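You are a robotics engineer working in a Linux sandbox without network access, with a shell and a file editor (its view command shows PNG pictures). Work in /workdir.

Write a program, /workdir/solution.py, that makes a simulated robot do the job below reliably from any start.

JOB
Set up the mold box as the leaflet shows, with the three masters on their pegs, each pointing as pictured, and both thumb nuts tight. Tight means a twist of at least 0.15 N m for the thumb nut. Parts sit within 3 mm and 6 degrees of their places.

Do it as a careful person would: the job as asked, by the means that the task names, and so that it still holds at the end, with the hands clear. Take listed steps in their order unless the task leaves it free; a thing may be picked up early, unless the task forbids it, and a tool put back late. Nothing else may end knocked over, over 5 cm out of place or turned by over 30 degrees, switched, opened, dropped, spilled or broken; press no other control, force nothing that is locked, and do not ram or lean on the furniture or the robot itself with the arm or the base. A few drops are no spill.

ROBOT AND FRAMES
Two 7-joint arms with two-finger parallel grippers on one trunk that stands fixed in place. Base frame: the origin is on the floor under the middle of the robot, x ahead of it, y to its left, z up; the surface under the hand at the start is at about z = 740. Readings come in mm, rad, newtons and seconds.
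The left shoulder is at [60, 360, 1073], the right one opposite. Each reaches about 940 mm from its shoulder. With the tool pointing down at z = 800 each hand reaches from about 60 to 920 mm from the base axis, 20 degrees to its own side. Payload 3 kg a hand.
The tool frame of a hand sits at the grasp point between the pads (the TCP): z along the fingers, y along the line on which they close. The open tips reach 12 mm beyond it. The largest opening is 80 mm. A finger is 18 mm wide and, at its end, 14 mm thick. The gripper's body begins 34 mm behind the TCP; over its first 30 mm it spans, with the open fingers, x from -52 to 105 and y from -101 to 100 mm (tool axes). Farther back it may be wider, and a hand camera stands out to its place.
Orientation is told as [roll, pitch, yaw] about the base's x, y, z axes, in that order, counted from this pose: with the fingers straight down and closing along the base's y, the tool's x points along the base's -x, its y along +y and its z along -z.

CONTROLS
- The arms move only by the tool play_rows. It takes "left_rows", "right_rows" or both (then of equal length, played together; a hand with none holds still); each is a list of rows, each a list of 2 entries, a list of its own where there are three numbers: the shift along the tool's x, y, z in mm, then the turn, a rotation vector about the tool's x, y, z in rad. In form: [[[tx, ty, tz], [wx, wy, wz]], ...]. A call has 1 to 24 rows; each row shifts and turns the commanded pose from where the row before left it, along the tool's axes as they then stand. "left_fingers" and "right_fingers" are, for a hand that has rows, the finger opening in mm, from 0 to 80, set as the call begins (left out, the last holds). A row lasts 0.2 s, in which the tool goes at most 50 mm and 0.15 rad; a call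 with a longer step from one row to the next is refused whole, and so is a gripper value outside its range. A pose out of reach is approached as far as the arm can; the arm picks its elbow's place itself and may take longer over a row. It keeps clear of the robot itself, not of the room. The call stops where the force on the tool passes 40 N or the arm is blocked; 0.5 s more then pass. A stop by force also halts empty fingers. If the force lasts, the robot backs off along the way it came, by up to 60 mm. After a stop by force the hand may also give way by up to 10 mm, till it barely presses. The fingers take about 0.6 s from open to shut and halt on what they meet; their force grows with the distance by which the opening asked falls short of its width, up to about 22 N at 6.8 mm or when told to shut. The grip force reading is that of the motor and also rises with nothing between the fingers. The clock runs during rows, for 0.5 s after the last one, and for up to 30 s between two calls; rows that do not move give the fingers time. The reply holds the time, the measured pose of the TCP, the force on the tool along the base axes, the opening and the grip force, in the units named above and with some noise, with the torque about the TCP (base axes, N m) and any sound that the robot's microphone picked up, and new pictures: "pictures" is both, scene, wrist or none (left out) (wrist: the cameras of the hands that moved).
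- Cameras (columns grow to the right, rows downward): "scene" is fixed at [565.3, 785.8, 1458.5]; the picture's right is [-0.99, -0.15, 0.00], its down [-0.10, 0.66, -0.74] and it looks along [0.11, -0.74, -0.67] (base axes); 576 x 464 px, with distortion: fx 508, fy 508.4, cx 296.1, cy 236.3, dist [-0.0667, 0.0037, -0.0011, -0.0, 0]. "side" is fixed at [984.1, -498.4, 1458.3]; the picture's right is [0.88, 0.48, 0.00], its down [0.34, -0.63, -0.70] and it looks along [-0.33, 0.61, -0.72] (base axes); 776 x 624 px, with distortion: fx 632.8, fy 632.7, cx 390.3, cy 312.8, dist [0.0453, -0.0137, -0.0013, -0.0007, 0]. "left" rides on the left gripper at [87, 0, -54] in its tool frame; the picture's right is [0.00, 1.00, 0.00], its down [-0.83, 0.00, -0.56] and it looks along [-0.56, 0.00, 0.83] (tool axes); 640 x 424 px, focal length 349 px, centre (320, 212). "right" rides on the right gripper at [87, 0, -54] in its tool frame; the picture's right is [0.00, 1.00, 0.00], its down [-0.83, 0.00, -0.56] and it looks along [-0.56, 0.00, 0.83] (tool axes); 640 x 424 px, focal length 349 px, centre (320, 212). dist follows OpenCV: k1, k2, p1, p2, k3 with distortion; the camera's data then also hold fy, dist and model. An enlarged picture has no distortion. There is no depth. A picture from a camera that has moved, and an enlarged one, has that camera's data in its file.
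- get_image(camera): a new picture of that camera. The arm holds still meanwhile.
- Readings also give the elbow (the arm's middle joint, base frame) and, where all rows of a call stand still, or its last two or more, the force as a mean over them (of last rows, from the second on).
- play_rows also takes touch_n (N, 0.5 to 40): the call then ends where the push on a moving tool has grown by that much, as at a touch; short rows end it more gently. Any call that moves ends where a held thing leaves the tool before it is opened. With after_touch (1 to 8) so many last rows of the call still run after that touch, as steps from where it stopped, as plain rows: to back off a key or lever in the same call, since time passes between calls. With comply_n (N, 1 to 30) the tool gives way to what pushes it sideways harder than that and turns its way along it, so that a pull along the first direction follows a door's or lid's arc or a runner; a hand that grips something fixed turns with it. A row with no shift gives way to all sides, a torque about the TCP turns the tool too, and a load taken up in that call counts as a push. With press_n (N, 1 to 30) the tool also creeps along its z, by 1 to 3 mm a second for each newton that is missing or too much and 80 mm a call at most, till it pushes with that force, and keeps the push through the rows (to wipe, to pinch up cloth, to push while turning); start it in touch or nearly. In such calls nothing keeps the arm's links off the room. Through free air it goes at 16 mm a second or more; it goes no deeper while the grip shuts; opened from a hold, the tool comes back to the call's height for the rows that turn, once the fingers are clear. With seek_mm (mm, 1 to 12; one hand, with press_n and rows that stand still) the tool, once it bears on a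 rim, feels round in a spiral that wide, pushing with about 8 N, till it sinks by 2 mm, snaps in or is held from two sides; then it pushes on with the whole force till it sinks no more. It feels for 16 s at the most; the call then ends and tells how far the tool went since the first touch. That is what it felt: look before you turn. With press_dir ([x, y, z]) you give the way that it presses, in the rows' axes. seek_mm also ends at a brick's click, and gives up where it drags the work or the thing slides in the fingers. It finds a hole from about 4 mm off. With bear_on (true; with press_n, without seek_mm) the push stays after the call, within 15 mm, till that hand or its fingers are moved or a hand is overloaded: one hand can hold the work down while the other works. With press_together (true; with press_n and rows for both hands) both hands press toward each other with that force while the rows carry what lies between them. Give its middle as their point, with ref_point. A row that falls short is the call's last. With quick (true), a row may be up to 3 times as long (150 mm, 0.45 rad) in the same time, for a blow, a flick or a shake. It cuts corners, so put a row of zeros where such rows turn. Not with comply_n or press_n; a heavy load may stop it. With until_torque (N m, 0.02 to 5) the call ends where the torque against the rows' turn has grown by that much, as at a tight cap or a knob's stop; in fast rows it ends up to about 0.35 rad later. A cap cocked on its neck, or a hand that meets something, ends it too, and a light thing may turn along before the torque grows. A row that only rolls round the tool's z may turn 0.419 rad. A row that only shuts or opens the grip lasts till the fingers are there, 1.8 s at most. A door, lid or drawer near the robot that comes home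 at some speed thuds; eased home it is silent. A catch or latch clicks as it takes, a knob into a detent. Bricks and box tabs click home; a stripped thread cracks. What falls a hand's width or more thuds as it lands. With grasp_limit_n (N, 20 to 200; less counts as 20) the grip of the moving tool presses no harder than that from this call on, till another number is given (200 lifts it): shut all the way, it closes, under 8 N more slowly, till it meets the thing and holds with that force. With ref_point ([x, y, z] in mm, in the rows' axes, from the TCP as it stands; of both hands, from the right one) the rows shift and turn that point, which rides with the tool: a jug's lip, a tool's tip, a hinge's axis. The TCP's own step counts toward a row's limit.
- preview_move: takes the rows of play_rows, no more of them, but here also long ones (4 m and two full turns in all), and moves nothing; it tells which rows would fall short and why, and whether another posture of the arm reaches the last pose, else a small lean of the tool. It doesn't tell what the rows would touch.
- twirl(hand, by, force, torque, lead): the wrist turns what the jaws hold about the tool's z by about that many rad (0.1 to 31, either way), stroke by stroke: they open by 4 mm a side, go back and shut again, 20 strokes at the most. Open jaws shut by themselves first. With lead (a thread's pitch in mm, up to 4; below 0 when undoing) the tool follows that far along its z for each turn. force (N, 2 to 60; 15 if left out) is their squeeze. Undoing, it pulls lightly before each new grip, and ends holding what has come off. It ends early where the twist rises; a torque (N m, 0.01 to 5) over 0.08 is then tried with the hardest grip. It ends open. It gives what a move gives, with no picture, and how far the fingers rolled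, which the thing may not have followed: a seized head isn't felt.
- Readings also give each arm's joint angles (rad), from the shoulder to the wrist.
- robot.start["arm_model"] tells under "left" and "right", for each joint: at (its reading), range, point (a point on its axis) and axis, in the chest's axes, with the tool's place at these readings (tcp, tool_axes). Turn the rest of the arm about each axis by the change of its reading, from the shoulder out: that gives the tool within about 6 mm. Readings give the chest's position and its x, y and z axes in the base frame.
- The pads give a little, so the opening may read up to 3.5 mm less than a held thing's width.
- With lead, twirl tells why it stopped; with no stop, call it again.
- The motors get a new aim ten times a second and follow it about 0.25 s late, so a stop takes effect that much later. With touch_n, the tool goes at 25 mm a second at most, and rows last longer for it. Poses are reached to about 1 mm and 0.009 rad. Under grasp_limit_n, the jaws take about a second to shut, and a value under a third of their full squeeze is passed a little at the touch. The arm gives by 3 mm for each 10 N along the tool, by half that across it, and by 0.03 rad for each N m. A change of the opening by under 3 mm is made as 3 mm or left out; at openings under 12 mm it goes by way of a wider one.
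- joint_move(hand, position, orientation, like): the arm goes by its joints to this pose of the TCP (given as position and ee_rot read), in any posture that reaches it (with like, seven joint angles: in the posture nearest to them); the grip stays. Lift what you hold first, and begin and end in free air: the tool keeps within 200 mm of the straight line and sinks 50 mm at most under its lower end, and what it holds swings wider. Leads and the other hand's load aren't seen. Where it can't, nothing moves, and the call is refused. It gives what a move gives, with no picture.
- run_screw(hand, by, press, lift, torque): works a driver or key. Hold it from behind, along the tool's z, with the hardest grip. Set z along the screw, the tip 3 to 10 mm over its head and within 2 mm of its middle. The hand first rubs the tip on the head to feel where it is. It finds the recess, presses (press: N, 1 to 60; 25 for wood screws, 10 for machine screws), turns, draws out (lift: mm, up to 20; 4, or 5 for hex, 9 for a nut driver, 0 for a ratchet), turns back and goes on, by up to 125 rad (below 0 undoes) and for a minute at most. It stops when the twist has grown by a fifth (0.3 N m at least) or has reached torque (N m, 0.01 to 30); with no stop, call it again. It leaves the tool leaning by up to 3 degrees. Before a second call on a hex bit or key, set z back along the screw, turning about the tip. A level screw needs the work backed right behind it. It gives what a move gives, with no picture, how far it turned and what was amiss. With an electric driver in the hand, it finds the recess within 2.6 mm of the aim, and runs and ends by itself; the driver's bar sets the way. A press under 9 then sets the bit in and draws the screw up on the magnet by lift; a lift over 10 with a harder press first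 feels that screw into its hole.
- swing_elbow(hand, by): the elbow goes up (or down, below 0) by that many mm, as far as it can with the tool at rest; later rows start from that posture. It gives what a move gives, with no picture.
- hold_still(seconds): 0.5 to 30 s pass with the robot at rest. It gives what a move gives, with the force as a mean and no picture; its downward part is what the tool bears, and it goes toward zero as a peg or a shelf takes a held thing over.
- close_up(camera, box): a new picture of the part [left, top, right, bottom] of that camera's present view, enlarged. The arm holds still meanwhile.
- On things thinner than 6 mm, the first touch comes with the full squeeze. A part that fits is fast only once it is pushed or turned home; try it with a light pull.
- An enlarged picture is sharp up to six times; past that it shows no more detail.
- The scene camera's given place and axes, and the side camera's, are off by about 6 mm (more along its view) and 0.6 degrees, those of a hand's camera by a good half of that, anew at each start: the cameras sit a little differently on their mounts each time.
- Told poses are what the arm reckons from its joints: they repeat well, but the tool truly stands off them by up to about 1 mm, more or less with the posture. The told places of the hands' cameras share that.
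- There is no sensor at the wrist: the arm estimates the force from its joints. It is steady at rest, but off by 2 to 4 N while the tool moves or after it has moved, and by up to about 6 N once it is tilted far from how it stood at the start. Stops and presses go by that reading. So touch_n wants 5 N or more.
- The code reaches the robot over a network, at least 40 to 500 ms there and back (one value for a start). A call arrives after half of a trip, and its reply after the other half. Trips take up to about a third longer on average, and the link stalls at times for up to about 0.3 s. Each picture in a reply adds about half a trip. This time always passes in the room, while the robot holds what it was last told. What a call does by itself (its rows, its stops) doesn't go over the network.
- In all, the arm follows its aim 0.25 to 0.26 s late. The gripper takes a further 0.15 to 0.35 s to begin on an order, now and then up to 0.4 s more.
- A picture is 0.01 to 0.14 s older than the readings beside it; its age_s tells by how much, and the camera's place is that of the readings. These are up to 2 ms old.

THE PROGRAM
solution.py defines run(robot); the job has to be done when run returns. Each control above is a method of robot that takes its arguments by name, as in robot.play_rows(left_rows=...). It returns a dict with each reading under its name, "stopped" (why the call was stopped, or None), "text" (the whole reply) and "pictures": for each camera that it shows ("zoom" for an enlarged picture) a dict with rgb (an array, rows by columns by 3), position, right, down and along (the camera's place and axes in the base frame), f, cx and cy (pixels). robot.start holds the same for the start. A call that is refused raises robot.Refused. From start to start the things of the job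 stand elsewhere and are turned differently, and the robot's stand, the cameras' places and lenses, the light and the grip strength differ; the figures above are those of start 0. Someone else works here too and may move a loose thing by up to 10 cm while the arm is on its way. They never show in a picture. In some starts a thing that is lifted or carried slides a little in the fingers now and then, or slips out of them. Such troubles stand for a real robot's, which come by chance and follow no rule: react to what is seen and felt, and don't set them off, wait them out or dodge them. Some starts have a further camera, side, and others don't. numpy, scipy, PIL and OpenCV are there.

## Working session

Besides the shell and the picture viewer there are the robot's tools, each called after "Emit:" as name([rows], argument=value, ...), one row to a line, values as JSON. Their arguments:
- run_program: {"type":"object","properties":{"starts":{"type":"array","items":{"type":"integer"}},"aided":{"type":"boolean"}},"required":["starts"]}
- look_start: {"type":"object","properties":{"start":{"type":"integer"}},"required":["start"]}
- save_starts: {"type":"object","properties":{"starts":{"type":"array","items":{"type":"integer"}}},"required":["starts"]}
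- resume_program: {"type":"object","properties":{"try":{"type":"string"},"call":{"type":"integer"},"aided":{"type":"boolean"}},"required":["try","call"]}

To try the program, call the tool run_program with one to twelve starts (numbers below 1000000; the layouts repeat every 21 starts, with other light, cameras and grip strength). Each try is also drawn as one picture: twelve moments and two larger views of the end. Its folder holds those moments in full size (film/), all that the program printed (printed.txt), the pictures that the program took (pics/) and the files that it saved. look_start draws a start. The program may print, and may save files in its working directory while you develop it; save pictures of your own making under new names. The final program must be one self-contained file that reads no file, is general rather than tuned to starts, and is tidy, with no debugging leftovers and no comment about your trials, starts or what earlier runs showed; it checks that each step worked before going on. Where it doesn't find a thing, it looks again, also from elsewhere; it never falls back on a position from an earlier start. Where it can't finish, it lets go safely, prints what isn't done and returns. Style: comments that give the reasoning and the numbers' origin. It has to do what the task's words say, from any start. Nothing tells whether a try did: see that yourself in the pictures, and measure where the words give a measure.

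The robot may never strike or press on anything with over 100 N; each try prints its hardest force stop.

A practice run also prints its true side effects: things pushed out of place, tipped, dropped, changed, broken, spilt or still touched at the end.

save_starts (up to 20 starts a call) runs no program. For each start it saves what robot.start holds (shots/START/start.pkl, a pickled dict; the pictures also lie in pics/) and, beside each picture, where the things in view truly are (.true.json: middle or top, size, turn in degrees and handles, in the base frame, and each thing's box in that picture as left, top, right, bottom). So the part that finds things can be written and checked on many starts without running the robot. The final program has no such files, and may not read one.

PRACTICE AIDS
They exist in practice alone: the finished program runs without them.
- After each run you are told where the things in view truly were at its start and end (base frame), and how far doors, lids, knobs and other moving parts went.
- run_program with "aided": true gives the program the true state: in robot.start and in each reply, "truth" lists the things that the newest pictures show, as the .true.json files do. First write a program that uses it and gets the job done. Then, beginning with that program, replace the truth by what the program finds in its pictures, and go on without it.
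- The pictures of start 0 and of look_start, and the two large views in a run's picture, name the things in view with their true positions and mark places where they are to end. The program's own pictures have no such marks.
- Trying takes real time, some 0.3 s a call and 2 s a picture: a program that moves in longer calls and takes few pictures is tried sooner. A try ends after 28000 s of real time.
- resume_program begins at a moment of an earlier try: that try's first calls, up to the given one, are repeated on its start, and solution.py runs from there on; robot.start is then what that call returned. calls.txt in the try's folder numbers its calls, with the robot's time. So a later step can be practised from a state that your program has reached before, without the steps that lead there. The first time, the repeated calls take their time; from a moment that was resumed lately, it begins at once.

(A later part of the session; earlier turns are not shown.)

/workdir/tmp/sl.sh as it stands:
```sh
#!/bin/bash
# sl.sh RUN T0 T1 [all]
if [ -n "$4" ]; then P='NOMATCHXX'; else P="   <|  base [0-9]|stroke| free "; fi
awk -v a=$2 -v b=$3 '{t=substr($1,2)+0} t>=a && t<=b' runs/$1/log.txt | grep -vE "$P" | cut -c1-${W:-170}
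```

```bash
cd /workdir && sed -n 1720,2110p solution.py
```

```text
        if stop:  # a move by the joints may sink 50 mm
            arm.move(raised(arm.aim, max(0, 980 - arm.aim[2, 3])))
        if (stop or arm.drift > 0.3) and arm.unwind(position):
            stop = None
        self.check(arm, stop)

    def look_at(self, arm, point, yaw, distance, fingers=None):
        """A picture with the point in its middle."""
        self.use(arm)
        tool = viewpoint(arm, self.relief(), point, yaw, distance, load=load_points(arm))
        if tool is None:
            raise Trouble(f"the {arm.name} arm has no view of {np.round(point)}")
        self.travel(arm, tool, fingers)
        return arm.picture()

    def overview(self, arm, shift=0):
        """Four pictures from 340 mm up, which cover this arm's half of the table."""
        self.use(arm)
        views = []
        for x, y, lean in ((520, 330, 0.15), (680, 330, 0), (680, 100, 0), (520, 100, 0.15)):
            self.travel(arm, pose((x - shift, arm.side * (y + 2 * shift), 1080), tool_axes(0, lean)))
            views.append(arm.picture())
        return views

    def survey(self):
        """Finds the base, calibrates the cameras on it, and finds all the rest."""
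        views = []
        for arm in self.arms:
            own = self.overview(arm)
            arm.table = commonest_colour(own)
            for view in own:
                view.table = arm.table
            views += own
        base = find_base(views)
        close = [self.look_at(arm, base[:3, 3], bearing(arm, base[:3, 3]) + off, 250)
                 for arm in self.arms[::-1] for off in (-0.9, 0.9)]
        base = calibrate(self.arms, views + close, base)
        self.scene = Scene(views, base)
        self.scene.update(views, FAMILIES[:4])

    def read_leaflet(self):
        """The masters' seats, from a close view of the leaflet's drawing."""
        drawing = self.scene.leaflet @ DRAWING
        point, facing = drawing[:3, 3], math.atan2(-drawing[1, 2], -drawing[0, 2])
        near = self.nearest_arm(point)
        for arm, off, distance in ((near, 0, 260), (self.other(near), 0, 300), (near, 0.4, 200), (near, -0.4, 200)):
            try:
                self.look_at(arm, point, facing + off, distance)
                return read_drawing(arm.close_up(point, 60), self.scene.leaflet)
            except Trouble as trouble:
                print(f"Looking again: {trouble}")
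        self.survey()
        raise Trouble("the leaflet can't be read")

    def track_base(self, arm, view):
        """Refits the base in this view. Its height is left a little free, as the arm's
        own reckoning is off by up to a millimetre in a way that changes with its posture."""
        scene, box = self.scene, self.scene.box()
        others = [(part.kind, part.place) for part in scene.loose]
        others += [(arm.load.kind, view.tool @ arm.load.place)] if arm.load else []

        def refit(start):
            flat = pose((*start[:2, 3], BASE_TOP), about_z(heading(start)))
            return fit(box, start, [view], stiffness((4, 4, 1), (0.2, 0.2, 2)), (5, 2, 1, 0.6), others, flat)

        result = refit(scene.base)
        if result.support < 0.87:
            wider = max((refit(scene.base @ way) for way in ROUND_ABOUT), key=lambda result: result.support)
            result = wider if wider.support > result.support + 0.05 else result
        if result.support < 0.68 or result.count < 40:
            scene.base_lost = True
            raise Trouble("the base is not where it was")
        scene.base = result.place

    def find_base_again(self, arm):
        """Finds a base that has been moved; it is taken to have turned by less than a quarter."""
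        scene, old = self.scene, self.scene.base
        views = [self.look_at(arm, old[:3, 3], bearing(arm, old[:3, 3]) + off, 380) for off in (-0.9, 0, 0.9)]
        within = (np.linalg.norm(GRID - old[:2, 3], axis=2) < 260) & (GRID[..., 0] > scene.table_edge)
        new = find_base(views, scene.box(), within)
        scene.base = min((new, new @ HALF_TURN), key=lambda place: apart(place, old)[1])
        try:
            for view in views:
                self.track_base(arm, view)
        except Trouble:
            scene.base = old
            raise
        scene.base_lost = False

    def track_load(self, arm, view, fresh=False):
        """Refits the held part in this view.

        One camera hardly tells nearer from higher. But a part just gripped is still at its
        old height, and later it can only slide down and swing between the pads.
        """
        load, others = arm.load, self.scene.things()
        # A frame at the TCP with y along the closing line and z as nearly down as can be.
        plumb = pose(axes=turn((0, math.atan2(-view.tool[2, 0], -view.tool[2, 2]), 0)))

        def refit(start, mm, degrees, reaches):
            prior = carried_over(stiffness(mm, degrees), inverse(plumb) @ start)
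            return fit(load.kind, view.tool @ start, [view], prior, reaches, others)

        if fresh:
            result = refit(load.place, (1.2, 0.7, 0.4), (2, 2, 5), (2.5, 1.2, 0.7))
        else:
            result = refit(load.place, (0.2, 0.3, 1), (0.7, 1.5, 0.7), (2, 1, 0.7))
        if result.score < 0.9 or result.support < 0.75:
            if fresh:
                slips = [pose((x, 0, 0), about_z(a * DEG)) for x in (0, -4, 4) for a in (0, -14, 14)]
            else:
                slips = [pose((0, 0, z), turn((0, a * DEG, 0))) for z in (0, 3, 7) for a in range(-40, 41, 8)]
            # After a grip askew it may stay cocked between the fingertips, or snap into line.
            slips += [pose((0, 0, 9), turn((a * DEG, 0, 0))) @ pose((0, 0, -9)) for a in (-15, -8, 8, 15)]
            wider = max((refit(plumb @ slip @ inverse(plumb) @ load.place, (1.5, 0.7, 2), (3, 5, 5), (4, 2, 1, 0.7))
                         for slip in slips), key=lambda result: result.score)
            result = wider if wider.score > result.score + 0.12 else result
        if fresh and load.kind is NUT:  # seen from this near, it is plain which way up it is
            turned = overturned(NUT, inverse(view.tool) @ result.place)
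            result = max([result] + [refit(pose((0, 0, z)) @ turned, 1.5, 2, (2.5, 1.2, 0.7)) for z in (0, -3, 3)],
                         key=lambda result: nut_merit(result, [view]))
        place = inverse(view.tool) @ result.place
        if result.support < 0.4:
            raise Trouble(f"the {load.kind.name} isn't in the fingers as it should be")
        load.place = place

    def locate(self, part, views):
        """Refits a loose part in close views."""
        kind = part.kind
        result = identify([kind], part.middle, views, self.scene.things(part), part.place)[1]
        if result.support < 0.65 or not self.scene.plausible(kind, result.place, views, part):
            self.scene.forget(part)
            raise Trouble(f"the {kind.name} is not where it was")
        # The star's socket is taken to be where it was before.
        part.place = min((result.place @ t for t in kind.looks[:max(1, len(kind.looks) // 2)]),
                         key=lambda place: apart(place, part.place)[1])
        part.score = result.score

    def search(self, kind):
        """Looks for a missing part: round where it was last seen, then over the whole table."""
        scene, family = self.scene, next(kinds for kinds in FAMILIES if kind in kinds)
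        point = scene.last_seen.pop(kind, None)
        if point is not None:
            arm = self.nearest_arm(point)
            scene.update([self.look_at(arm, point, bearing(arm, point) + off, 330, 80) for off in (-0.9, 0, 0.9)], [family])
        # A part in plain view scores 1.1 or more.
        for shift, least in ((0, 1), (40, 0)):
            if scene.missing(kind, least) > 0:
                scene.update([view for arm in self.arms for view in self.overview(arm, shift)], [family])
# ---------------------------------------------------------------------------
# Taking, passing and setting down parts
# ---------------------------------------------------------------------------

REGRIP = 8.0  # the cost of a grip that has to be changed before the part can be seated


class Handler(Looker):
    """Gets a part into a hand in a grip with which that hand can seat it."""

    socket_known = False

    def seat_costs(self, arm, relief, kind, seat):
        """What it costs this arm to seat the part from each of the kind's grips."""
        targets = [self.scene.base @ seat @ way for way in kind.alike]
        return seating_cost(arm, relief, kind, kind.grips, kind.widths, targets)[0]

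    def options(self, parts, seat, to_come=()):
        """The grasps that these parts allow, with what it will cost to seat them from there; the best first."""
        kind, found = parts[0].kind, []
        reliefs = [self.relief(part, to_come) for part in parts]
        # Of the grips that need changing, one from the part's top sets it down upright,
        # and one from its underside is the easiest to pass on.
        upward = kind.grips[:, 2, 2]
        changed = REGRIP + (kind not in WALLS) * (2 - 2 * np.abs(upward) + 1.5 * (upward > 0))
        later = [np.minimum(changed, self.seat_costs(arm, reliefs[0], kind, seat)) for arm in self.arms]
        for skews in (askew(kind)[:1], askew(kind)[1:]):
            if min((grasp.cost for grasp in found), default=np.inf) > 4:
                found += [grasp for part, relief in zip(parts, reliefs) for arm, costs in zip(self.arms, later)
                          for grasp in grasps(arm, relief, part, kind.holds, skews, costs)]
        if not found:
            found = [grasp for part, relief in zip(parts, reliefs) for arm in self.arms
                     for grasp in grasps(arm, relief, part, rough_holds(part))]
        return sorted(found, key=lambda grasp: grasp.cost)[:60]

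    def choose(self, parts, seat, current=None):
        """The best grasp of one of the parts, or a good one that is near the current."""
        found = self.options(parts, seat)
        if not found:
            self.scene.forget(parts[0])
            raise Trouble(f"the {parts[0].kind.name} can't be gripped where it lies")
        if current is None:
            return found[0]
        return min(found, key=lambda g: g.cost + 2 * (g.arm is not current.arm) + apart(g.tool, current.tool)[1])

    def take(self, parts, seat):
        """Looks at one of the parts from two sides, grips and lifts it. Returns the arm."""
        grasp, views = self.choose(parts, seat), []
        for _ in range(4):
            arm, part = grasp.arm, grasp.part
            if not views or views[-1].hand != arm.name:
                aside = 0.9 if arm.posture(grasp.tool)[1] < np.mean(arm.twist_range) else -0.9
                views = [self.look_at(arm, part.middle, yaw_of(grasp.tool) + aside, 200, 80)]
            self.travel(arm, raised(grasp.tool, 65))
            views.append(arm.picture())
            self.locate(part, views[-3:])
            planned, grasp = grasp, self.choose([part], seat, grasp)
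            if grasp.arm is arm and np.all(np.less(apart(grasp.tool, planned.tool), (20, 0.4))):
                self.grip(grasp)
                return arm
        raise Trouble(f"no steady plan to grip the {parts[0].kind.name}")

    def grip(self, grasp):
        arm, part, kind = grasp.arm, grasp.part, grasp.part.kind
        # The fingers come in along their own plane, as nearly from above as that is.
        closing = grasp.tool[:3, 1]
        near = shifted(grasp.tool, 18 * unit((0, 0, 1) - closing[2] * closing))
        self.check(arm, arm.move(raised(near, 45), fingers=grasp.opening) or arm.move(near, step=15))
        arm.creep(grasp.tool, touch_n=9)
        self.scene.forget(part)
        try:
            if apart(arm.at, grasp.tool)[0] > 3.5:
                arm.shunned.append(grasp.tool)
                raise Trouble(f"the fingers met something on their way to the {kind.name}")
            self.shut(arm, kind, grasp.tool @ inverse(grasp.grip), grasp.width)
            # Gently, till the part is free: a wall stands 9 mm deep in its slot.
            self.check(arm, arm.move(raised(arm.aim, 16 if upright_wall(part) else 8), step=4, touch_n=20))
        except Trouble:
            self.let_go(arm, grasp.opening)
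            raise
        self.check(arm, arm.move(raised(arm.aim, 46 if upright_wall(part) else 17), step=12))

    def shut(self, arm, kind, place, width):
        """Closes the fingers on the part at this pose, and checks its width and its look."""
        arm.set_fingers(0)
        # The pads give: the opening reads up to 3.5 mm less than the width.
        if arm.opening < 2 or not -5 < arm.opening - width < 4:
            raise Trouble(f"the fingers missed the {kind.name}")
        # They draw the part to the middle, but leave it where it is along them.
        place = inverse(arm.at) @ place
        x, y, z = apply(place, kind.points).T
        y = y[(np.abs(x) < 10) & (z > -7) & (z < 14)]
        place[1, 3] -= (y.min() + y.max()) / 2 if len(y) else 0
        arm.load = Part(kind, place)
        self.track_load(arm, arm.picture(), fresh=True)

    def let_go(self, arm, opening):
        """Opens the fingers and draws the hand up out of the way."""
        arm.load = None
        arm.set_fingers(opening)
        self.check(arm, arm.move(raised(arm.aim, 15), step=5) or arm.move(raised(arm.aim, 45), step=20))

    def find_socket(self, arm):
        """Shows the star's underside to the other hand's camera: only one of its five
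        points lies square to the socket."""
        other, load = self.other(arm), arm.load
        point = np.array([560, 30 * arm.side, 940])
        camera = pose(axes=tool_axes(arm.side * math.pi / 2, -60 * DEG)) @ CAMERA_NOMINAL
        looker = shifted(camera, point - 260 * camera[:3, 2] - camera[:3, 3]) @ inverse(CAMERA_NOMINAL)
        for slope in (25, 10):
            facing = np.array([0, -arm.side * math.cos(slope * DEG), -math.sin(slope * DEG)])
            tools = np.array([pose(point, swing((0, 0, -1), facing) @ about_z(spin)) @ inverse(load.place)
                              for spin in np.arange(0, 360, 15) * DEG])
            self.travel(arm, tools[np.argmin(reach_cost(arm, tools) + 5 * tools[:, 2, 2])])
            self.travel(other, looker)
            view, fingers = other.close_up(point, 35), fingers_of(arm)
            result = fit(STAR, arm.at @ load.place, [view], stiffness(3, 3), (5, 2.5, 1.2, 0.7), fingers)
            scores = [marking_strength(STAR, result.place @ t, [view], fingers) or 0 for t in STAR.looks[:5]]
            self.park(other)
            if result.support > 0.5 and sorted(scores)[-2] < 0.85 * max(scores) - 0.02:
                load.place, self.socket_known = load.place @ STAR.looks[np.argmax(scores)], True
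                return
        raise Trouble("the star's socket can't be made out")

    def free_spots(self, relief, radius):
        """Bare places on the table, well back from its edge; those handy for both arms come first."""
        spots = at_height(np.mgrid[self.scene.table_edge + 70:800:20, -450:500:20].reshape(2, -1).T, TABLE_Z)
        spots = spots[relief.under(spots, round(radius) + 28) == TABLE_Z]
        distances = np.linalg.norm(spots - (self.scene.base[:3, 3] + (620, -50, TABLE_Z)) / 2, axis=1)
        order = np.argsort(distances)[:60]
        return spots[order], distances[order] / 100

    def put_aside(self, arm, seat, to_come=()):
        """Sets the part down on a free spot, turned so that it can be gripped for its seat.
        Returns whether this grip allows that."""
        kind, grip, relief = arm.load.kind, inverse(arm.load.place), self.relief(None, to_come)
        spots, costs = self.free_spots(relief, kind.radius)
        if not len(spots):
            return False
        yaws, foot = np.arange(0, 360, 20) * DEG, kind.corners[:, 2].min()
        places = np.array([pose(spot - (0, 0, foot), about_z(yaw)) for spot in spots for yaw in yaws])
        again = np.full(len(places), 2 * REGRIP)
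        for second in self.arms:
            later = kind.costs + self.seat_costs(second, relief, kind, seat)
            for k in np.argsort(later)[:12]:
                again = np.minimum(again, later[k] + reach_cost(second, places @ kind.grips[k]))
        costs, options = np.repeat(costs, len(yaws)) + again, []
        # A part tipped by up to 30 degrees falls flat when it is let go; a wall stands if it is upright.
        for tip in (0,) if kind in WALLS else (0, -15, 15, -30, 30):
            tipped = pose(axes=turn(tip * DEG * grip[:3, 1]))
            tipped[2, 3] = foot - apply(tipped, kind.corners)[:, 2].min()
            tools = places @ tipped @ grip
            now, openings = pose_cost(arm, relief, raised(tools, 1.5), np.full(len(tools), arm.opening), (14,))
            k = np.argmin(costs + now)
            options.append((costs[k] + now[k] + abs(tip) / 8, tools[k], openings[k], places[k]))
        cost, tool, opening, place = min(options, key=lambda option: option[0])
        if np.isfinite(cost):
            self.set_down(arm, tool, opening, 15)
            self.scene.loose.append(Part(kind, place))
        return np.isfinite(cost)

    def set_down(self, arm, tool, opening, doubt):
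        """Lowers the hand by touch from `doubt` mm over this pose, and lets go."""
        self.travel(arm, raised(tool, doubt))
        stop = arm.creep(raised(tool, -3), touch_n=6)
        self.check(arm, stop if apart(arm.at, tool)[0] > doubt + 3 else None)
        self.let_go(arm, opening)

    def put_back(self, arm):
        """Lays down a part however it is held, to be looked for afresh."""
        kind = arm.load.kind
        spots = self.free_spots(self.relief(), kind.radius)[0]
        tools = np.array([pose(spot + (0, 0, 15), tool_axes(bearing(arm, spot))) for spot in spots])
        costs = pose_cost(arm, self.relief(), tools, np.full(len(tools), arm.opening), (20,))[0]
        if not np.isfinite(costs).any():
            raise Trouble(f"there is no room to lay the {kind.name} down")
        tool = tools[np.argmax(np.isfinite(costs))]
        self.set_down(arm, tool, arm.opening + 20, 20 + 2 * kind.radius)
        self.scene.last_seen[kind] = tool[:3, 3]

    def hand_over(self, giver, seat):
        """Passes the part to the other hand, which turns it over or stands it up.
        Returns that arm, or None if this grip leaves it no room."""
        taker, kind, relief = self.other(giver), giver.load.kind, self.relief()
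        grip = inverse(giver.load.place)
        # The taker seats it, or else holds it from its top so that it can be set down.
        costs = np.minimum(self.seat_costs(taker, relief, kind, seat),
                           np.where(kind.grips[:, 2, 2] < -0.7, REGRIP, np.inf)) + kind.costs
        options = []
        for cost, k in shared_grips(kind, grip, giver.opening + 1, costs, 12):
            extra, place = meeting(giver, taker, relief, kind, (grip, kind.grips[k]))
            options.append((cost + extra, k, place))
        cost, k, place = min(options, key=lambda option: option[0], default=(np.inf, None, None))
        if not np.isfinite(cost):
            return None
        self.travel(giver, place @ grip)
        self.track_load(giver, giver.picture())
        place = giver.at @ giver.load.place
        try:
            self.travel(taker, place @ kind.grips[k] @ pose((0, 0, -130)), kind.widths[k] + 14)
            self.check(taker, taker.move(place @ kind.grips[k] @ pose((0, 0, -40)), step=15))
            # The two arms' reckonings differ by a millimetre or two.
            view = taker.picture()
            result = fit(kind, place, [view], stiffness(1.5, 1), (3, 1.5, 0.8), fingers_of(giver))
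            place = result.place if result.support > 0.6 else place
            self.check(taker, taker.creep(place @ kind.grips[k], touch_n=10))
            taker.set_fingers(0)
            if taker.opening < 2 or not -5 < taker.opening - kind.widths[k] < 4:
                raise Trouble(f"the {taker.name} hand missed the {kind.name}")
        except Trouble:
            self.withdraw(taker, kind.widths[k] + 14)
            raise
        self.withdraw(giver, giver.opening + 13)
        self.shut(taker, kind, place, kind.widths[k])
        return taker

    def withdraw(self, arm, opening):
        """Opens the fingers, backs straight out and leaves the middle to the other hand."""
        arm.load = None
        arm.set_fingers(opening)
        arm.move(arm.aim @ pose((0, 0, -30)), step=6)
        arm.move(arm.aim @ pose((0, 0, -100)), step=20)
        self.park(arm)


# ---------------------------------------------------------------------------
# The job
# ---------------------------------------------------------------------------

# How far above its seat a part first meets what guides it.
ENTRY = {SHORT_WALL: GROOVE_DEPTH, LONG_WALL: WALL_HEIGHT, BAR: STUD_HEIGHT - WALL_TOP,
         NUT: STUD_HEIGHT - BAR_TOP, **{kind: PEG_HEIGHT for kind in MASTERS}}
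QUARTER_TURN = pose(axes=about_z(math.pi / 2))
# After the masters, the leaflet has these in pairs: each seat and its opposite.
PAIRS = ((SHORT_WALL, pose((SHORT_WALL_X, 0, -GROOVE_DEPTH)) @ QUARTER_TURN),
         (LONG_WALL, pose((0, LONG_WALL_Y, -GROOVE_DEPTH))),
         (BAR, pose((STUD_X, 0, WALL_TOP)) @ QUARTER_TURN),
         (NUT, pose((STUD_X, 0, BAR_TOP))))
THREAD_LENGTH = 6.7  # a nut stands this far above its seat when its thread first takes
NUT_GRIP = 18.0  # the TCP over the bar while it turns a nut; the fingertips then clear the bar by 6 mm
```

```bash
cd /workdir && sed -n 2110,2467p solution.py
```

```text
class Job(Handler):
    def __init__(self, robot):
        super().__init__(robot)
        self.to_do = [kind.name for kind in MASTERS] + [kind.name for kind, _ in PAIRS for _ in range(2)]

    def reach_to_spare(self, bases):
        """For poses of the base, the least stretch (mm) left over at any seat, for an upright
        hand. Walls come from the rack, which the left arm serves; either arm does the rest."""
        spare = []
        for kind, seat in PAIRS:
            for target in (seat, HALF_TURN @ seat):
                offsets, height = ((-20, 20), 46) if kind in WALLS else ((0,), 14)
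                tools = [bases @ target @ pose((x, 0, height), DOWN) for x in offsets]
                spare.append(np.max([arm.posture(tool)[0] for tool in tools
                                     for arm in self.arms[:1 if kind in WALLS else 2]], 0))
        return np.min(spare, 0)

    def plan_drag(self):
        """The shortest pull on a stud that brings all seats within reach, or that comes nearest to it."""
        scene, options = self.scene, []
        fixed, loose = Relief(scene.things()[1:4]), self.relief()
        rim = at_height(along_outline(BASE.prisms[0].outline, 8)[0], 0)
        for stud in (-STUD_X, STUD_X):
            # The stud's top has to stay clear of the palm, 33 mm behind the TCP.
            point = apply(scene.base, (stud, 0, STUD_HEIGHT - 24))
            for arm in self.arms:
                tools = np.array([pose(point, tool_axes(bearing(arm, point) + yaw * DEG, lean * DEG))
                                  for yaw in (0, -20, 20) for lean in range(0, -37, -6)])
                costs = reach_cost(arm, tools) + 10 * (1 + tools[:, 2, 2]) + np.repeat([0, 0.3, 0.3], 7)
                costs[Relief(scene.things()[1:]).headroom(tools, 30, 6) < 8] = np.inf
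                for angle in np.arange(90, 271, 10) * DEG if np.isfinite(costs.min()) else ():
                    way = about_z(angle)[:, 0]
                    bases = dragged(scene.base, stud, way, 160)
                    rims = rim @ bases[:, :3, :3].transpose(0, 2, 1) + bases[:, None, :3, 3]
                    free = np.cumprod((fixed.under(rims, 3).max(1) == TABLE_Z)
                                      & (rims[..., 0].min(1) > scene.table_edge + 30))
                    moved, turned = np.transpose([apart(base, scene.base) for base in bases])
                    score = (5 * np.maximum(0, 26 - self.reach_to_spare(bases)) + moved + 80 * turned
                             + 3 * costs.min() + np.where(free, 0, np.inf))
                    k = np.argmin(score)
                    options.append((score[k], arm, tools[np.argmin(costs)], 4 * (k + 1) * way, bases[:k + 1]))
        best = min(options, key=lambda option: option[0], default=[np.inf])
        if not np.isfinite(best[0]):
            raise Trouble("the base can't be drawn within reach")
        return best[1:]

    def draw_base_near(self):
        """A nut can only be turned by an upright hand, so a base that stands too far off is
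        pulled closer by a stud, once the parts in its way have been moved."""
        scene = self.scene
        arm, tool, pull, bases = self.plan_drag()
        swept = [(BASE, base) for base in bases[::-4]]
        for part in list(scene.loose):
            if Relief(swept).under(apply(part.place, part.kind.points), 10).max() > TABLE_Z and not upright_wall(part):
                holder = self.take([part], np.eye(4))
                if not self.put_aside(holder, np.eye(4), swept):
                    raise Trouble(f"the {part.kind.name} can't be put out of the base's way")
        self.use(arm)
        self.travel(arm, raised(tool, 55), 30)
        before = scene.base
        self.track_base(arm, arm.picture())
        self.check(arm, arm.move(scene.base @ inverse(before) @ tool, touch_n=10))
        arm.set_fingers(0)
        start = arm.at
        if 2 < arm.opening < 8:
            # It slides at about 5 N; 20 N would mean that it has met something.
            arm.move(shifted(arm.aim, pull), touch_n=20)
        self.let_go(arm, 30)
        scene.base = bases[min(len(bases) - 1, int(np.linalg.norm((arm.at - start)[:2, 3]) / 4))]
        self.find_base_again(arm)

    def fetch_early(self, number):
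        """Moves to a handy spot each part of this pair that would be much harder to
        grip, or couldn't be gripped at all, behind the box as it will stand by then."""
        scene, (kind, seat), ways = self.scene, PAIRS[number], (np.eye(4), HALF_TURN)
        box = [(other, scene.base @ way @ place) for other, place in PAIRS[:number] for way in ways]
        if scene.missing(kind):
            self.search(kind)
        for part in [part for part in scene.loose if part.kind is kind]:
            now, later = (min((grasp.cost for way in ways for grasp in self.options([part], way @ seat, to_come)),
                              default=np.inf) for to_come in ((), box))
            if later > max(now + 2, REGRIP):
                holder = self.take([part], seat)
                if not self.put_aside(holder, seat, box):
                    self.put_back(holder)

    def steps(self, drawn):
        """The leaflet's order. The star comes first of the masters, as its grip may need the
        most room; of a pair, the farther comes first."""
        steps = [(kind, drawn[kind]) for kind in (STAR, HEART, DROP)]
        for kind, seat in PAIRS:
            steps += sorted([(kind, seat), (kind, HALF_TURN @ seat)],
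                            key=lambda step: -(self.scene.base @ step[1])[0, 3])
        return steps

    def plan_seating(self, arm, seat, turns=None):
        """The seat, turned in one of the ways that leave the part alike, in which this grip can
        set it down, and the opening to let go; or None."""
        kind = arm.load.kind
        seats = [seat @ way for way in turns or kind.alike]
        costs, which, openings = seating_cost(arm, self.relief(), kind, inverse(arm.load.place)[None],
                                              np.array([arm.opening + 0.7]), [self.scene.base @ s for s in seats])
        return (seats[which[0]], openings[0]) if np.isfinite(costs[0]) else None

    def line_up(self, arm, seat):
        """Brings the held part over its seat by sight. Returns the plan for seating it, or None."""
        load, entry = arm.load, ENTRY[arm.load.kind]

        def tool(height):
            return raised(self.scene.base @ plan[0] @ inverse(load.place), entry + height)

        plan = self.plan_seating(arm, seat)
        if not plan:
            return None
        self.travel(arm, tool(22))
        for height in (10, 3):
            view = arm.picture()
            self.track_load(arm, view)
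            self.track_base(arm, view)
            plan = self.plan_seating(arm, plan[0], [np.eye(4)])
            if not plan:
                return None
            self.check(arm, arm.creep(tool(height)))
        if apart(arm.at, tool(3))[0] > 0.6:
            self.check(arm, arm.creep(tool(3)))
        return plan

    def insert(self, arm, seat):
        """Puts the held part in its seat. Returns False, with the part still held, if this grip doesn't serve."""
        load, kind, scene = arm.load, arm.load.kind, self.scene
        for _ in range(3):
            plan = self.line_up(arm, seat)
            if not plan:
                return False
            seat, opening = plan
            tool = scene.base @ seat @ inverse(load.place)
            if kind in WALLS:
                self.lead_in(arm, scene.base @ seat)
            if self.lower(arm, tool[2, 3] + THREAD_LENGTH * (kind is NUT)):
                break
            self.check(arm, arm.move(raised(arm.aim, tool[2, 3] + ENTRY[kind] + 22 - arm.aim[2, 3]), step=6))
        else:
            raise Trouble(f"the {kind.name} doesn't go in")
        if kind is NUT:
            # Half a turn starts the thread, so that the nut stays on when it is let go.
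            arm.roll(min(math.pi, arm.twist - arm.twist_range[0] - 0.3), 0.2, until_torque=0.3)
        scene.seated.append((kind, seat))
        self.let_go(arm, opening)
        if kind is not NUT:
            self.confirm(arm)
        return True

    def lead_in(self, arm, target):
        """Starts a wall in its groove, where it has only 0.35 mm of play each way.

        An end that meets the rim makes the wall swing in the fingers, and jam. So the corner that
        the camera sees goes in first and slides to the groove's end; the rest follows like a scissor blade.
        """
        load, lag = arm.load, inverse(arm.at) @ arm.aim
        way = math.copysign(1, load.place[0, 0])
        end = way * load.kind.corners[:, 0].max()
        # The corner's shift along the groove, its depth, and how much higher the far corner is.
        tools = [target @ pose((end + way * shift, 0, GROOVE_DEPTH - depth), turn((0, rise / end / 2, 0)))
                 @ pose((-end, 0, 0)) @ inverse(load.place) @ lag
                 for shift, depth, rise in ((0, -5, 0), (-1.5, -2, 5), (-1.5, 3.5, 5), (1, 3.5, 5), (0.3, 4.5, 0))]
        if load.kind is SHORT_WALL or self.lower(arm, tools[0][2, 3] + 3):
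            stop = arm.move(*tools[1:], step=1, touch_n=14)
            self.check(arm, None)

    def lower(self, arm, level):
        """Lowers the held part by touch till the TCP is at this height; returns whether it got there.

        Friction or a chamfer may end a light push, so firmer ones follow. If the part
        then still bears on a rim, the hand feels round for the hole.
        """
        sought = False
        for force in (8, 14, 14, 14, 14):
            before = arm.at[2, 3]
            # At 10 mm/s, the stop's delay of 0.25 s adds some 8 N.
            arm.move(raised(arm.aim, level - 3 - arm.aim[2, 3]), step=2, touch_n=force)
            if force > 8 and arm.at[2, 3] > max(before - 1, level + 1.5):
                if sought:
                    break
                arm.press(12, seek_mm=3)
                sought = True
            self.check(arm, None)
            if arm.at[2, 3] < level + 1.5:
                break
        reached = arm.at[2, 3]
        # The arm gives 3 mm to 10 N, and would sink by that when it lets go.
        arm.move(raised(arm.aim, max(0, reached - arm.aim[2, 3])))
        return reached < level + 2.4

    def confirm(self, arm):
        """Checks from two sides that the last part put on sits in its seat. If it doesn't, it counts
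        as loose again, but for a nut, which may be on its thread."""
        scene, first = self.scene, arm.picture()
        kind, seat = scene.seated[-1]
        self.track_base(arm, first)
        before, aside = scene.base, math.copysign(1.3, np.mean(arm.twist_range) - arm.twist)
        second = self.look_at(arm, apply(before @ seat, kind.middle), yaw_of(arm.at) + aside, 200)
        self.track_base(arm, second)
        first.camera = scene.base @ inverse(before) @ first.camera  # the base ties the two views together
        target = scene.base @ seat
        others = [thing for thing in scene.things() if thing[0] is not kind or apart(thing[1], target)[0] > 1]
        result = max((fit(kind, raised(target, height), [first, second], stiffness(1.5, 3), (4, 2, 1, 0.7), others)
                      for height in (0, 4, 8)), key=lambda result: result.score - 0.01 * apart(result.place, target)[0])
        distance, angle = apart(result.place, target)
        # A wall with one end on the rim stands 4 mm proud; one that is in may still lean by 5 degrees.
        if result.support < 0.55 or distance > 2.3 or angle > (8 if kind in WALLS else 5) * DEG:
            if kind is not NUT:
                scene.seated.pop()
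                scene.loose.append(Part(kind, result.place))
            raise Trouble(f"the {kind.name} is not in its seat")

    def tighten(self, seat):
        """Runs the nut down its thread, stroke by stroke, till the hand can turn it no further."""
        scene = self.scene
        tools = [pose(apply(scene.base @ seat, (0, 0, NUT_GRIP)), tool_axes(yaw * DEG)) for yaw in range(0, 360, 20)]
        arm, tool = min(((arm, tool) for arm in self.arms for tool in tools),
                        key=lambda way: reach_cost(*way) + np.dot(apart(way[0].at, way[1]), (1 / 300, 1 / 3)))
        self.use(arm)
        self.travel(arm, raised(tool, 55), 38)
        self.track_base(arm, arm.picture())
        point = apply(scene.base @ seat, (0, 0, NUT_GRIP))
        self.check(arm, arm.move(pose(point, tool[:3, :3]), step=5, touch_n=12))
        run, (low, high) = 0.0, arm.twist_range
        for _ in range(14):
            self.check(arm, arm.roll(arm.twist - high + 0.45, 0.4)
                       or arm.creep(pose(point, tool_axes(yaw_of(arm.aim)))))
            arm.set_fingers(0)
            if not 20 < arm.opening < 27:
                scene.seated.pop()
                scene.last_seen[NUT] = point
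                self.let_go(arm, 38)
                raise Trouble("the thumb nut has come off its stud")
            # The thread is about five turns long from here; the last of them are made slowly.
            before, near = arm.twist, run > 24
            stop = arm.roll(arm.twist - low - (2.1 if near else 0.45), 0.16 if near else 0.4, until_torque=0.22)
            run += before - arm.twist
            if (near or stop) and arm.twist > low + 1.8 and self.resists(arm):
                self.let_go(arm, 38)
                return self.confirm(arm)
            arm.set_fingers(38)
        self.let_go(arm, 38)
        raise Trouble("the thumb nut doesn't come tight")

    def resists(self, arm):
        """Turns on in small steps, and returns whether the nut takes more than the 0.15 N m asked.

        On a tight nut the pads slip, and its corners, 45 degrees apart, force them a millimetre
        open: against their squeeze of about 20 N that takes over 0.2 N m. The twist's reading
        errs by as much as that, so it only counts from 0.6 N m.
        """
        openings, twists = [arm.opening], [0.0]
        for _ in range(12):
            arm.roll(0.13, 0.065)
            openings.append(arm.opening)
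            twists.append(arm.torque[2])
            if openings[-1] > min(openings) + 0.9 or min(twists[-2:]) > 0.6:
                return True
        return False

    def fit_part(self, kind, seat):
        """Fetches a part of this kind and changes the grip on it till it can be seated."""
        arm = next((arm for arm in self.arms if arm.load), None)
        for _ in range(8):
            if arm is None:
                if self.scene.missing(kind):
                    self.search(kind)
                if not self.scene.lying(kind):
                    raise Trouble(f"no {kind.name} can be found")
                arm = self.take(self.scene.lying(kind), seat)
            if kind is STAR and not self.socket_known and arm.load.place[2, 2] < -0.5:
                self.find_socket(arm)
            if (kind is not STAR or self.socket_known) and self.insert(arm, seat):
                return
            if self.put_aside(arm, seat):
                arm = None
            else:
                taker = self.hand_over(arm, seat)
                if taker is None:
                    self.put_back(arm)
                arm = taker
        raise Trouble(f"no grip was found that seats the {kind.name}")

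    def do_step(self, number, kind, seat):
        """One step of the leaflet, taken up from wherever an earlier attempt left it."""
        if len(self.scene.seated) <= number:
            self.fit_part(kind, seat)
        elif kind is not NUT:
            arm = self.nearest_arm(self.scene.base[:3, 3])
            point = apply(self.scene.base @ seat, kind.middle)
            self.look_at(arm, point, bearing(arm, point), 200)
            self.confirm(arm)
        if kind is NUT:
            self.tighten(seat)

    def take_stock(self, keep_hold):
        """Finds again what has been lost from sight, so that the hands can keep clear of it."""
        scene, holder = self.scene, next((arm for arm in self.arms if arm.load), None)
        if scene.base_lost:
            self.find_base_again(holder or self.nearest_arm(scene.base[:3, 3]))
        if holder and keep_hold:
            return
        if holder:
            self.put_back(holder)
        for kind in list(scene.last_seen):
            if scene.missing(kind):
                self.search(kind)

    def persist(self, action, *arguments):
        """Tries again after trouble. A part still held is first laid down, but a step of
        the leaflet goes on with it every other time."""
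        for attempt in range(12):
            try:
                if self.scene:
                    if attempt % 4 == 3:  # what was found there may not have been the part
                        self.scene.last_seen.clear()
                    self.take_stock(attempt % 2 and action == self.do_step)
                return action(*arguments)
            except (Trouble, ValueError, IndexError) as trouble:  # the last two: a fit with nothing to go on
                print(f"Trying again: {trouble}")
                self.socket_known, last = False, trouble
        raise Trouble(last)

    def work(self):
        self.persist(self.survey)
        drawn = self.persist(self.read_leaflet)
        for _ in range(3):
            if self.reach_to_spare(self.scene.base) < 14:
                self.persist(self.draw_base_near)
        for number in (2, 3):
            self.persist(self.fetch_early, number)
        for number, (kind, seat) in enumerate(self.steps(drawn)):
            self.persist(self.do_step, number, kind, seat)
            self.to_do.remove(kind.name)

    def finish(self):
        """Lays down what is still held and takes the hands clear."""
        for arm in self.arms:
            for action in [self.put_back] * bool(arm.load) + [self.park]:
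                try:
                    action(arm)
                except Trouble as trouble:
                    print(trouble)


def run(robot):
    job = Job(robot)
    try:
        job.work()
        print("The mold box is set up and both thumb nuts are tight.")
    except Trouble as trouble:
        print(f"Not done, as {trouble}. Still to fit: {', '.join(job.to_do)}.")
    finally:
        job.finish()
```

```bash
cd /workdir && W=200 bash tmp/sl.sh 027_start170 790 1130 | head -120
```

```text
[792]   TIGHT [22.7, 22.7, 22.7, 22.7, 23.4, 24.1] [0.07, 0.12, 0.12, 0.07, 0.15]
[801]    at left [ 0.108  0.689  0.239  1.466 -0.176  1.004 -0.73 ]
[801]   confirm thumb nut 95 0.95 0.85/128 (-0.2 0.1 0.4 | -0.2 0.1 -0.7) 
[801] STEP thumb nut (75.0 0.0 49.5 | 0.0 0.0 0.0)
[801]  grasp thumb nut left cost 0.2 grip (0.0 0.0 15.5 | -0.0 -0.0 -90.0) open 45
[806]    at left [ 0.353  0.871  0.225  1.299 -0.202  0.993 -0.394]
[808]    at left [ 0.311  1.051  0.354  1.107 -0.356  1.044 -1.223]
[808]   locate thumb nut [97, 98] 1.00 0.85/128 (723.6 -27.0 747.4 | 0.0 -0.0 -17.8) 
[815]   at grasp (0.4 -0.2 -0.1 | 0.0 -0.0 0.0)
[817]   load 99 1.00 0.88/40 (-0.0 -0.1 0.2 | 0.0 0.0 0.4) w 23.8 
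[819]   lifted [ 1.6 -1.4 -1.2] [0.09 0.02 0.15]
[820] TROUBLE the thumb nut slipped out of the fingers 
[828]    at right [-0.01   0.627  0.735  1.597 -0.459  1.094  1.279]
[830]    elbow right [ 0.293  0.524  0.347  1.611 -0.197  1.038  1.134]
[832]    at right [ 0.045  0.422  0.468  1.794 -0.22   0.979  0.136]
[835]    at right [-0.096  0.579  0.55   1.588 -0.33   1.072 -0.824]
[835]   patch thumb nut [693. -10. 752.] 1.00 0.76 ('(693.7 -9.4 762.6 | -176.3 -36.3 0.0)', np.float32(0.9965305))
[835]  grasp thumb nut left cost 9.5 grip (0.0 0.0 -1.5 | 127.3 127.3 0.0) open 45
[846]    at left [ 0.251  0.84   0.326  1.377 -0.295  0.976 -1.422]
[849]    at left [ 0.403  0.881  0.166  1.372 -0.161  0.904 -0.559]
[849]   locate thumb nut [103, 104] 1.00 0.91/80 (693.8 -7.6 761.8 | 177.0 32.6 0.0) 
[855]   at grasp (-0.4 -0.5 0.2 | -0.2 -0.1 -0.1)
[857]   load 105 1.00 0.87/24 (-0.0 0.3 -0.1 | 0.3 0.0 -0.1) w 23.8 
[859]   lifted [ 1.4 -1.2 -0.1] [ 0.13  0.11 -0.1 ]
[860]  aside thumb nut cost inf (646.0 110.0 740.0 | 0.0 0.0 0.0)
[860]  hand over thumb nut cost 5.8 (-1.2 0.0 15.4 | -0.0 -12.0 -0.0) [-0.07 -0.99 -0.14] [ 0.03  1.   -0.07]
[865]    at left [-0.684  0.929  1.141  2.128  1.148  0.663 -0.688]
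[865]   load 106 0.96 0.92/46 (0.0 0.2 0.1 | -0.2 -0.0 -0.1) w 23.8 
[871]    at right [-0.314  0.436  0.374  2.253  1.517  1.356  0.724]
[873]   offered 107 0.87 (0.1 0.6 2.7 | 0.2 -0.6 -0.0)
[877]   taken 24.1 25.0 (-0.6 0.2 -0.3 | 0.2 0.4 0.1) [ 0.9 -2.4  2.2]
[884]    elbow left [-0.487  0.469  0.583  2.178  1.332  1.257 -0.74 ]
[888]    unwind left [-0.656 -0.817  0.48   2.714  0.367  1.208 -0.445]
[891]   load 108 0.97 0.85/48 (-0.3 -0.2 -2.3 | -0.4 0.1 -0.3) w 24.1 
[891]  aside thumb nut cost 0.8 (606.0 50.0 740.0 | 0.0 0.0 40.0)
[901]    at right [ 0.808  0.791 -0.159  1.792  0.325  0.38  -0.284]
[907]  grasp thumb nut left cost 0.0 grip (0.0 0.0 15.5 | -0.0 -0.0 -90.0) open 45
[912]    unwind right [ 0.379 -0.817 -0.461  2.731 -0.356  1.185  0.182]
[918]    at left [ 0.248  0.517  0.239  1.948 -0.188  0.695 -1.173]
[921]    at left [ 0.447  0.599  0.072  1.908 -0.068  0.639 -0.312]
[921]   locate thumb nut [109, 110] 0.95 0.80/128 (605.0 50.8 739.4 | -0.0 -0.0 39.7) 
[928]   at grasp (0.4 0.1 0.4 | -0.3 -0.1 0.3)
[930]   load 111 0.99 0.81/45 (0.0 -0.1 0.4 | 0.0 -0.2 -0.8) w 23.8 
[932]   lifted [ 0.6 -1.1  0.4] [ 0.08 -0.01 -0.11]
[933] TROUBLE the left arm stopped: stopped in row 2 (left hand): the held thing left the tool; the commanded pose is now the measured one 
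[933]  put back thumb nut
[936] TROUBLE the thumb nut slipped out of the fingers 
[938]    at left [ 0.246 -0.183 -0.176  2.222 -0.019  1.25   0.082]
[940]    at left [ 0.216  0.216 -0.185  1.768  0.044  1.161  0.017]
[943]    at left [ 0.431  0.38  -0.04   1.525  0.014  1.236  0.386]
[945]    at left [0.475 0.01  0.016 2.007 0.07  1.255 0.464]
[948]    unwind left [ 0.222 -0.763 -0.316  2.726 -0.234  1.168  0.082]
[952]    at right [-0.091 -0.18   0.145  2.22   0.035  1.25   0.037]
[954]    at right [-0.082  0.216  0.141  1.766 -0.031  1.161  0.07 ]
[956]    at right [ 0.187  0.393  0.257  1.524 -0.103  1.237  0.459]
[958]    at right [0.187 0.012 0.305 2.007 0.066 1.257 0.469]
[958]   patch thumb nut [618.  58. 752.] 0.90 0.76 ('(612.2 54.4 751.3 | 66.6 88.1 106.6)', np.float32(0.6158772))
[958]  grasp thumb nut left cost 12.2 grip (2.1 7.9 2.1 | -83.6 109.0 37.2) open 45
[970]    at left [ 0.241  0.525  0.227  1.923 -0.175  0.717 -1.131]
[973]    at left [ 0.714  0.616 -0.099  1.934 -1.141  0.742 -0.995]
[973]   locate thumb nut [120, 121] 0.91 0.85/133 (611.6 54.9 751.4 | 68.8 91.2 102.4) 
[979]   at grasp (-0.4 -0.3 0.1 | -0.2 -0.3 0.1)
[981]   load 122 1.00 0.64/43 (0.1 -0.0 0.3 | -2.6 -0.1 -0.1) w 22.7 
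[982]   lifted [ 1.5 -2.5  1.8] [-0.2   0.21  0.34]
[983]  aside thumb nut cost inf (646.0 110.0 740.0 | 0.0 0.0 0.0)
[983]  hand over thumb nut cost 4.4 (0.0 0.0 15.5 | 0.0 0.0 -15.0) [ 0.04 -0.97 -0.25] [-0.    0.91 -0.41]
[989] TROUBLE the thumb nut slipped out of the fingers 
[992]    at left [-0.431  0.272  0.874  2.098 -0.274  0.881 -0.848]
[993]    elbow left [-0.04   0.201  0.466  2.096 -0.119  0.873 -0.955]
[996]    at left [ 0.086  0.07   0.463  2.26  -0.042  0.813  0.037]
[999]    at left [ 0.251  0.195  0.443  2.103 -0.113  0.86   1.119]
[999]   patch thumb nut [573. 169. 752.] 1.00 0.80 ('(576.2 170.1 754.3 | 177.7 -28.4 0.0)', np.float32(0.9673778))
[999]  grasp thumb nut left cost 9.5 grip (0.0 0.0 -1.5 | 127.3 127.3 0.0) open 45
[1005]    at left [-0.117  0.33   0.422  2.292 -0.25   0.562 -0.487]
[1008]    at left [-0.19   0.501  0.511  2.194 -0.469  0.553 -1.21 ]
[1008]   locate thumb nut [126, 127] 0.96 0.83/128 (576.6 170.3 753.4 | 177.4 -30.5 -0.0) 
[1014]   at grasp (0.0 0.1 0.7 | -0.0 0.0 -0.3)
[1016]   load 128 0.99 0.89/45 (-0.0 -0.3 -0.1 | -0.2 0.0 -0.7) w 23.4 
[1018]   lifted [2.  1.5 0.1] [-0.18  0.18  0.01]
[1019]  aside thumb nut cost inf (646.0 110.0 740.0 | 0.0 0.0 0.0)
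[1019]  hand over thumb nut cost 6.2 (-1.2 0.0 15.4 | -0.0 -12.0 -0.0) [-0.08 -0.99 -0.14] [ 0.03  1.   -0.07]
[1026]    at left [-0.805  1.204  1.285  2.161  0.782  0.475 -0.503]
[1026]   load 129 0.95 0.90/45 (0.0 -0.2 -0.1 | 0.1 -0.1 -0.1) w 23.4 
[1031]    at right [ 0.159  0.398 -0.113  2.262  1.628  1.508  0.728]
[1033]   offered 130 0.88 (0.7 0.9 3.3 | 0.1 -0.2 -0.2)
[1037]   taken 23.8 25.0 (0.2 0.1 -0.2 | -0.3 0.1 0.0) [ 0.2 -0.8  1.2]
[1045]    elbow left [-0.393  0.463  0.478  2.161  1.353  1.304 -0.757]
[1049]    unwind left [-0.579 -0.787  0.412  2.717  0.309  1.189 -0.398]
[1052]   load 131 0.98 0.88/47 (-0.4 -0.2 -2.2 | -0.1 0.2 -0.1) w 23.8 
[1052]  aside thumb nut cost 0.8 (606.0 50.0 740.0 | 0.0 0.0 20.0)
[1060]    at right [ 1.105  0.867 -0.457  1.77   0.623  0.44  -0.075]
[1066]  grasp thumb nut left cost 0.0 grip (0.0 0.0 15.5 | -0.0 -0.0 -90.0) open 45
[1072]    unwind right [ 0.709 -0.974 -0.716  2.695 -0.59   1.335  0.417]
[1079]    at left [ 0.255  0.541  0.234  1.909 -0.18   0.712 -1.532]
[1082]    at left [ 0.45   0.597  0.068  1.913 -0.059  0.632 -0.665]
[1082]   locate thumb nut [132, 133] 0.96 0.76/128 (604.4 51.3 740.1 | -0.0 -0.0 22.5) 
[1089]   at grasp (0.6 -0.1 -0.3 | -0.2 0.2 -0.3)
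[1091]   load 134 1.00 0.83/42 (-0.0 0.1 0.0 | 0.1 -0.0 -4.0) w 23.4 
[1093]   lifted [ 0.9  0.5 -0.3] [-0.1   0.08 -0.05]
[1098]    at left [ 0.387  0.653 -0.288  1.731  0.241  0.796  0.304]
[1098]   load 135 1.00 0.88/42 (-0.0 -0.0 -0.0 | -0.0 0.0 -0.1) w 23.4 
[1099]   load 136 1.00 0.88/43 (-0.0 0.0 -0.0 | 0.1 0.0 -0.1) w 23.4 
[1101]   hover (-0.3 -0.0 -0.3 | 0.1 -0.3 -0.1)
[1103]   down 8 0.3 [ 0.9 -1.5  2. ]
[1104]   in (0.5 -0.1 7.0 | -0.3 0.1 -0.0) [ 1.  -1.3  1.7]
[1114]    at left [-0.175  0.63   0.347  1.721 -0.274  0.84  -2.498]
```

```bash
cd /workdir && grep -h -E "tight|resist" runs/027_*/log.txt | cut -c1-220 | head -30; sed -n 1,37p src/05_dbg.py; head -12 src/10_geom.py
```

```text
import pickle, time, traceback  #DBG
def log(*a):  #DBG
    with open('log.txt', 'a') as fh: print(f'[{CLOCK[0]:.0f}]', *a, file=fh)  #DBG
CLOCK = [0]; SEEN = []; ONLY = ()  #DBG
def said(reply):  #DBG
    keys = ('clock', 'left_', 'right_', 'chest', 'left joints allow', 'right joints allow')  #DBG
    return ' | '.join(l for l in reply['text'].splitlines() if l.strip() and not l.startswith(keys))[:330]  #DBG
def keep(view, reply):  #DBG
    view.truth = reply.get('truth'); view.number = len(SEEN); SEEN.append(1)  #DBG
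    d = {k: v for k, v in view.__dict__.items() if k not in ('rgb', 'cache')}  #DBG
    d['png'] = cv2.imencode('.jpg', view.rgb.astype(np.uint8), [1, 97, cv2.IMWRITE_JPEG_SAMPLING_FACTOR, cv2.IMWRITE_JPEG_SAMPLING_FACTOR_444])[1]  #DBG
    with open('views.pkl', 'ab') as fh: pickle.dump(d, fh)  #DBG
    return view  #DBG
def note(tag, view, **kw):  #DBG
    with open('notes.pkl', 'ab') as fh: pickle.dump(dict(tag=tag, number=view.number, **kw), fh)  #DBG
def fmt(p, ref=None):  #DBG
    d = difference(p, np.eye(4) if ref is None else ref)  #DBG
    return '(%.1f %.1f %.1f | %.1f %.1f %.1f)' % (*d[:3], *(d[3:] / DEG))  #DBG
def versus(kind, place, view):  #DBG
    c = apply(place, kind.middle if kind is not BASE else (0, 0, 23.5))  #DBG
    T = [t for t in view.truth or [] if getattr(kind, 'name', 'base') in t['name']]  #DBG
    if not T: return ''  #DBG
    t = min(T, key=lambda t: np.linalg.norm(c - t['centre']))  #DBG
    return 'true-est %s dyaw %.0f tilt %s' % ((t['centre'] - c).round(1).tolist(), wrap(t['yaw'] * DEG - heading(place)) / DEG, t['tilt'])  #DBG
def score(robot):  #DBG
    T = robot.get_image(camera='scene').get('truth')  #DBG
    if not T: return  #DBG
    B = [t for t in T if 'base' in t['name']]  #DBG
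    if not B: return log('SCORE no base')  #DBG
    back = inverse(pose((*B[0]['centre'][:2], BASE_TOP), about_z(B[0]['yaw'] * DEG))); bad = []; n = 0  #DBG
    want = {'heart': (34, 0, 8, 0, 360), 'star': (0, 0, 8, 0, 72), 'drop': (34, 2.2, 8, 0, 360), 'short': (56, 0, 16, 90, 180), 'long': (0, 36, 16, 0, 180), 'clamp': (75, 0, 42.5, 90, 180), 'thumb': (75, 0, 56.5, 0, 1)}  #DBG
    for t in T:  #DBG
        w = want.get(t['name'].split()[0])  #DBG
        if w:  #DBG
            n += 1; c = np.abs(apply(back, t['centre'])); a = wrap(t['yaw'] - B[0]['yaw'] - w[3], w[4])  #DBG
            if np.abs(c[:2] - w[:2]).max() > 2.6 or abs(c[2] - w[2]) > 1.1 or abs(a) > 5 or t['tilt'] > 3: bad.append((t['name'], (c - w[:3]).round(1).tolist(), a, t['tilt']))  #DBG
    log('SCORE', 'BAD' if bad else 'ok', n, bad)  #DBG
import collections
import copy
import math

import cv2
import numpy as np
from scipy.linalg import block_diag
from scipy.optimize import least_squares
from scipy.spatial.transform import Rotation

# ---------------------------------------------------------------------------
# Rigid motions. Poses are 4x4 matrices; lengths are mm, angles rad.
```

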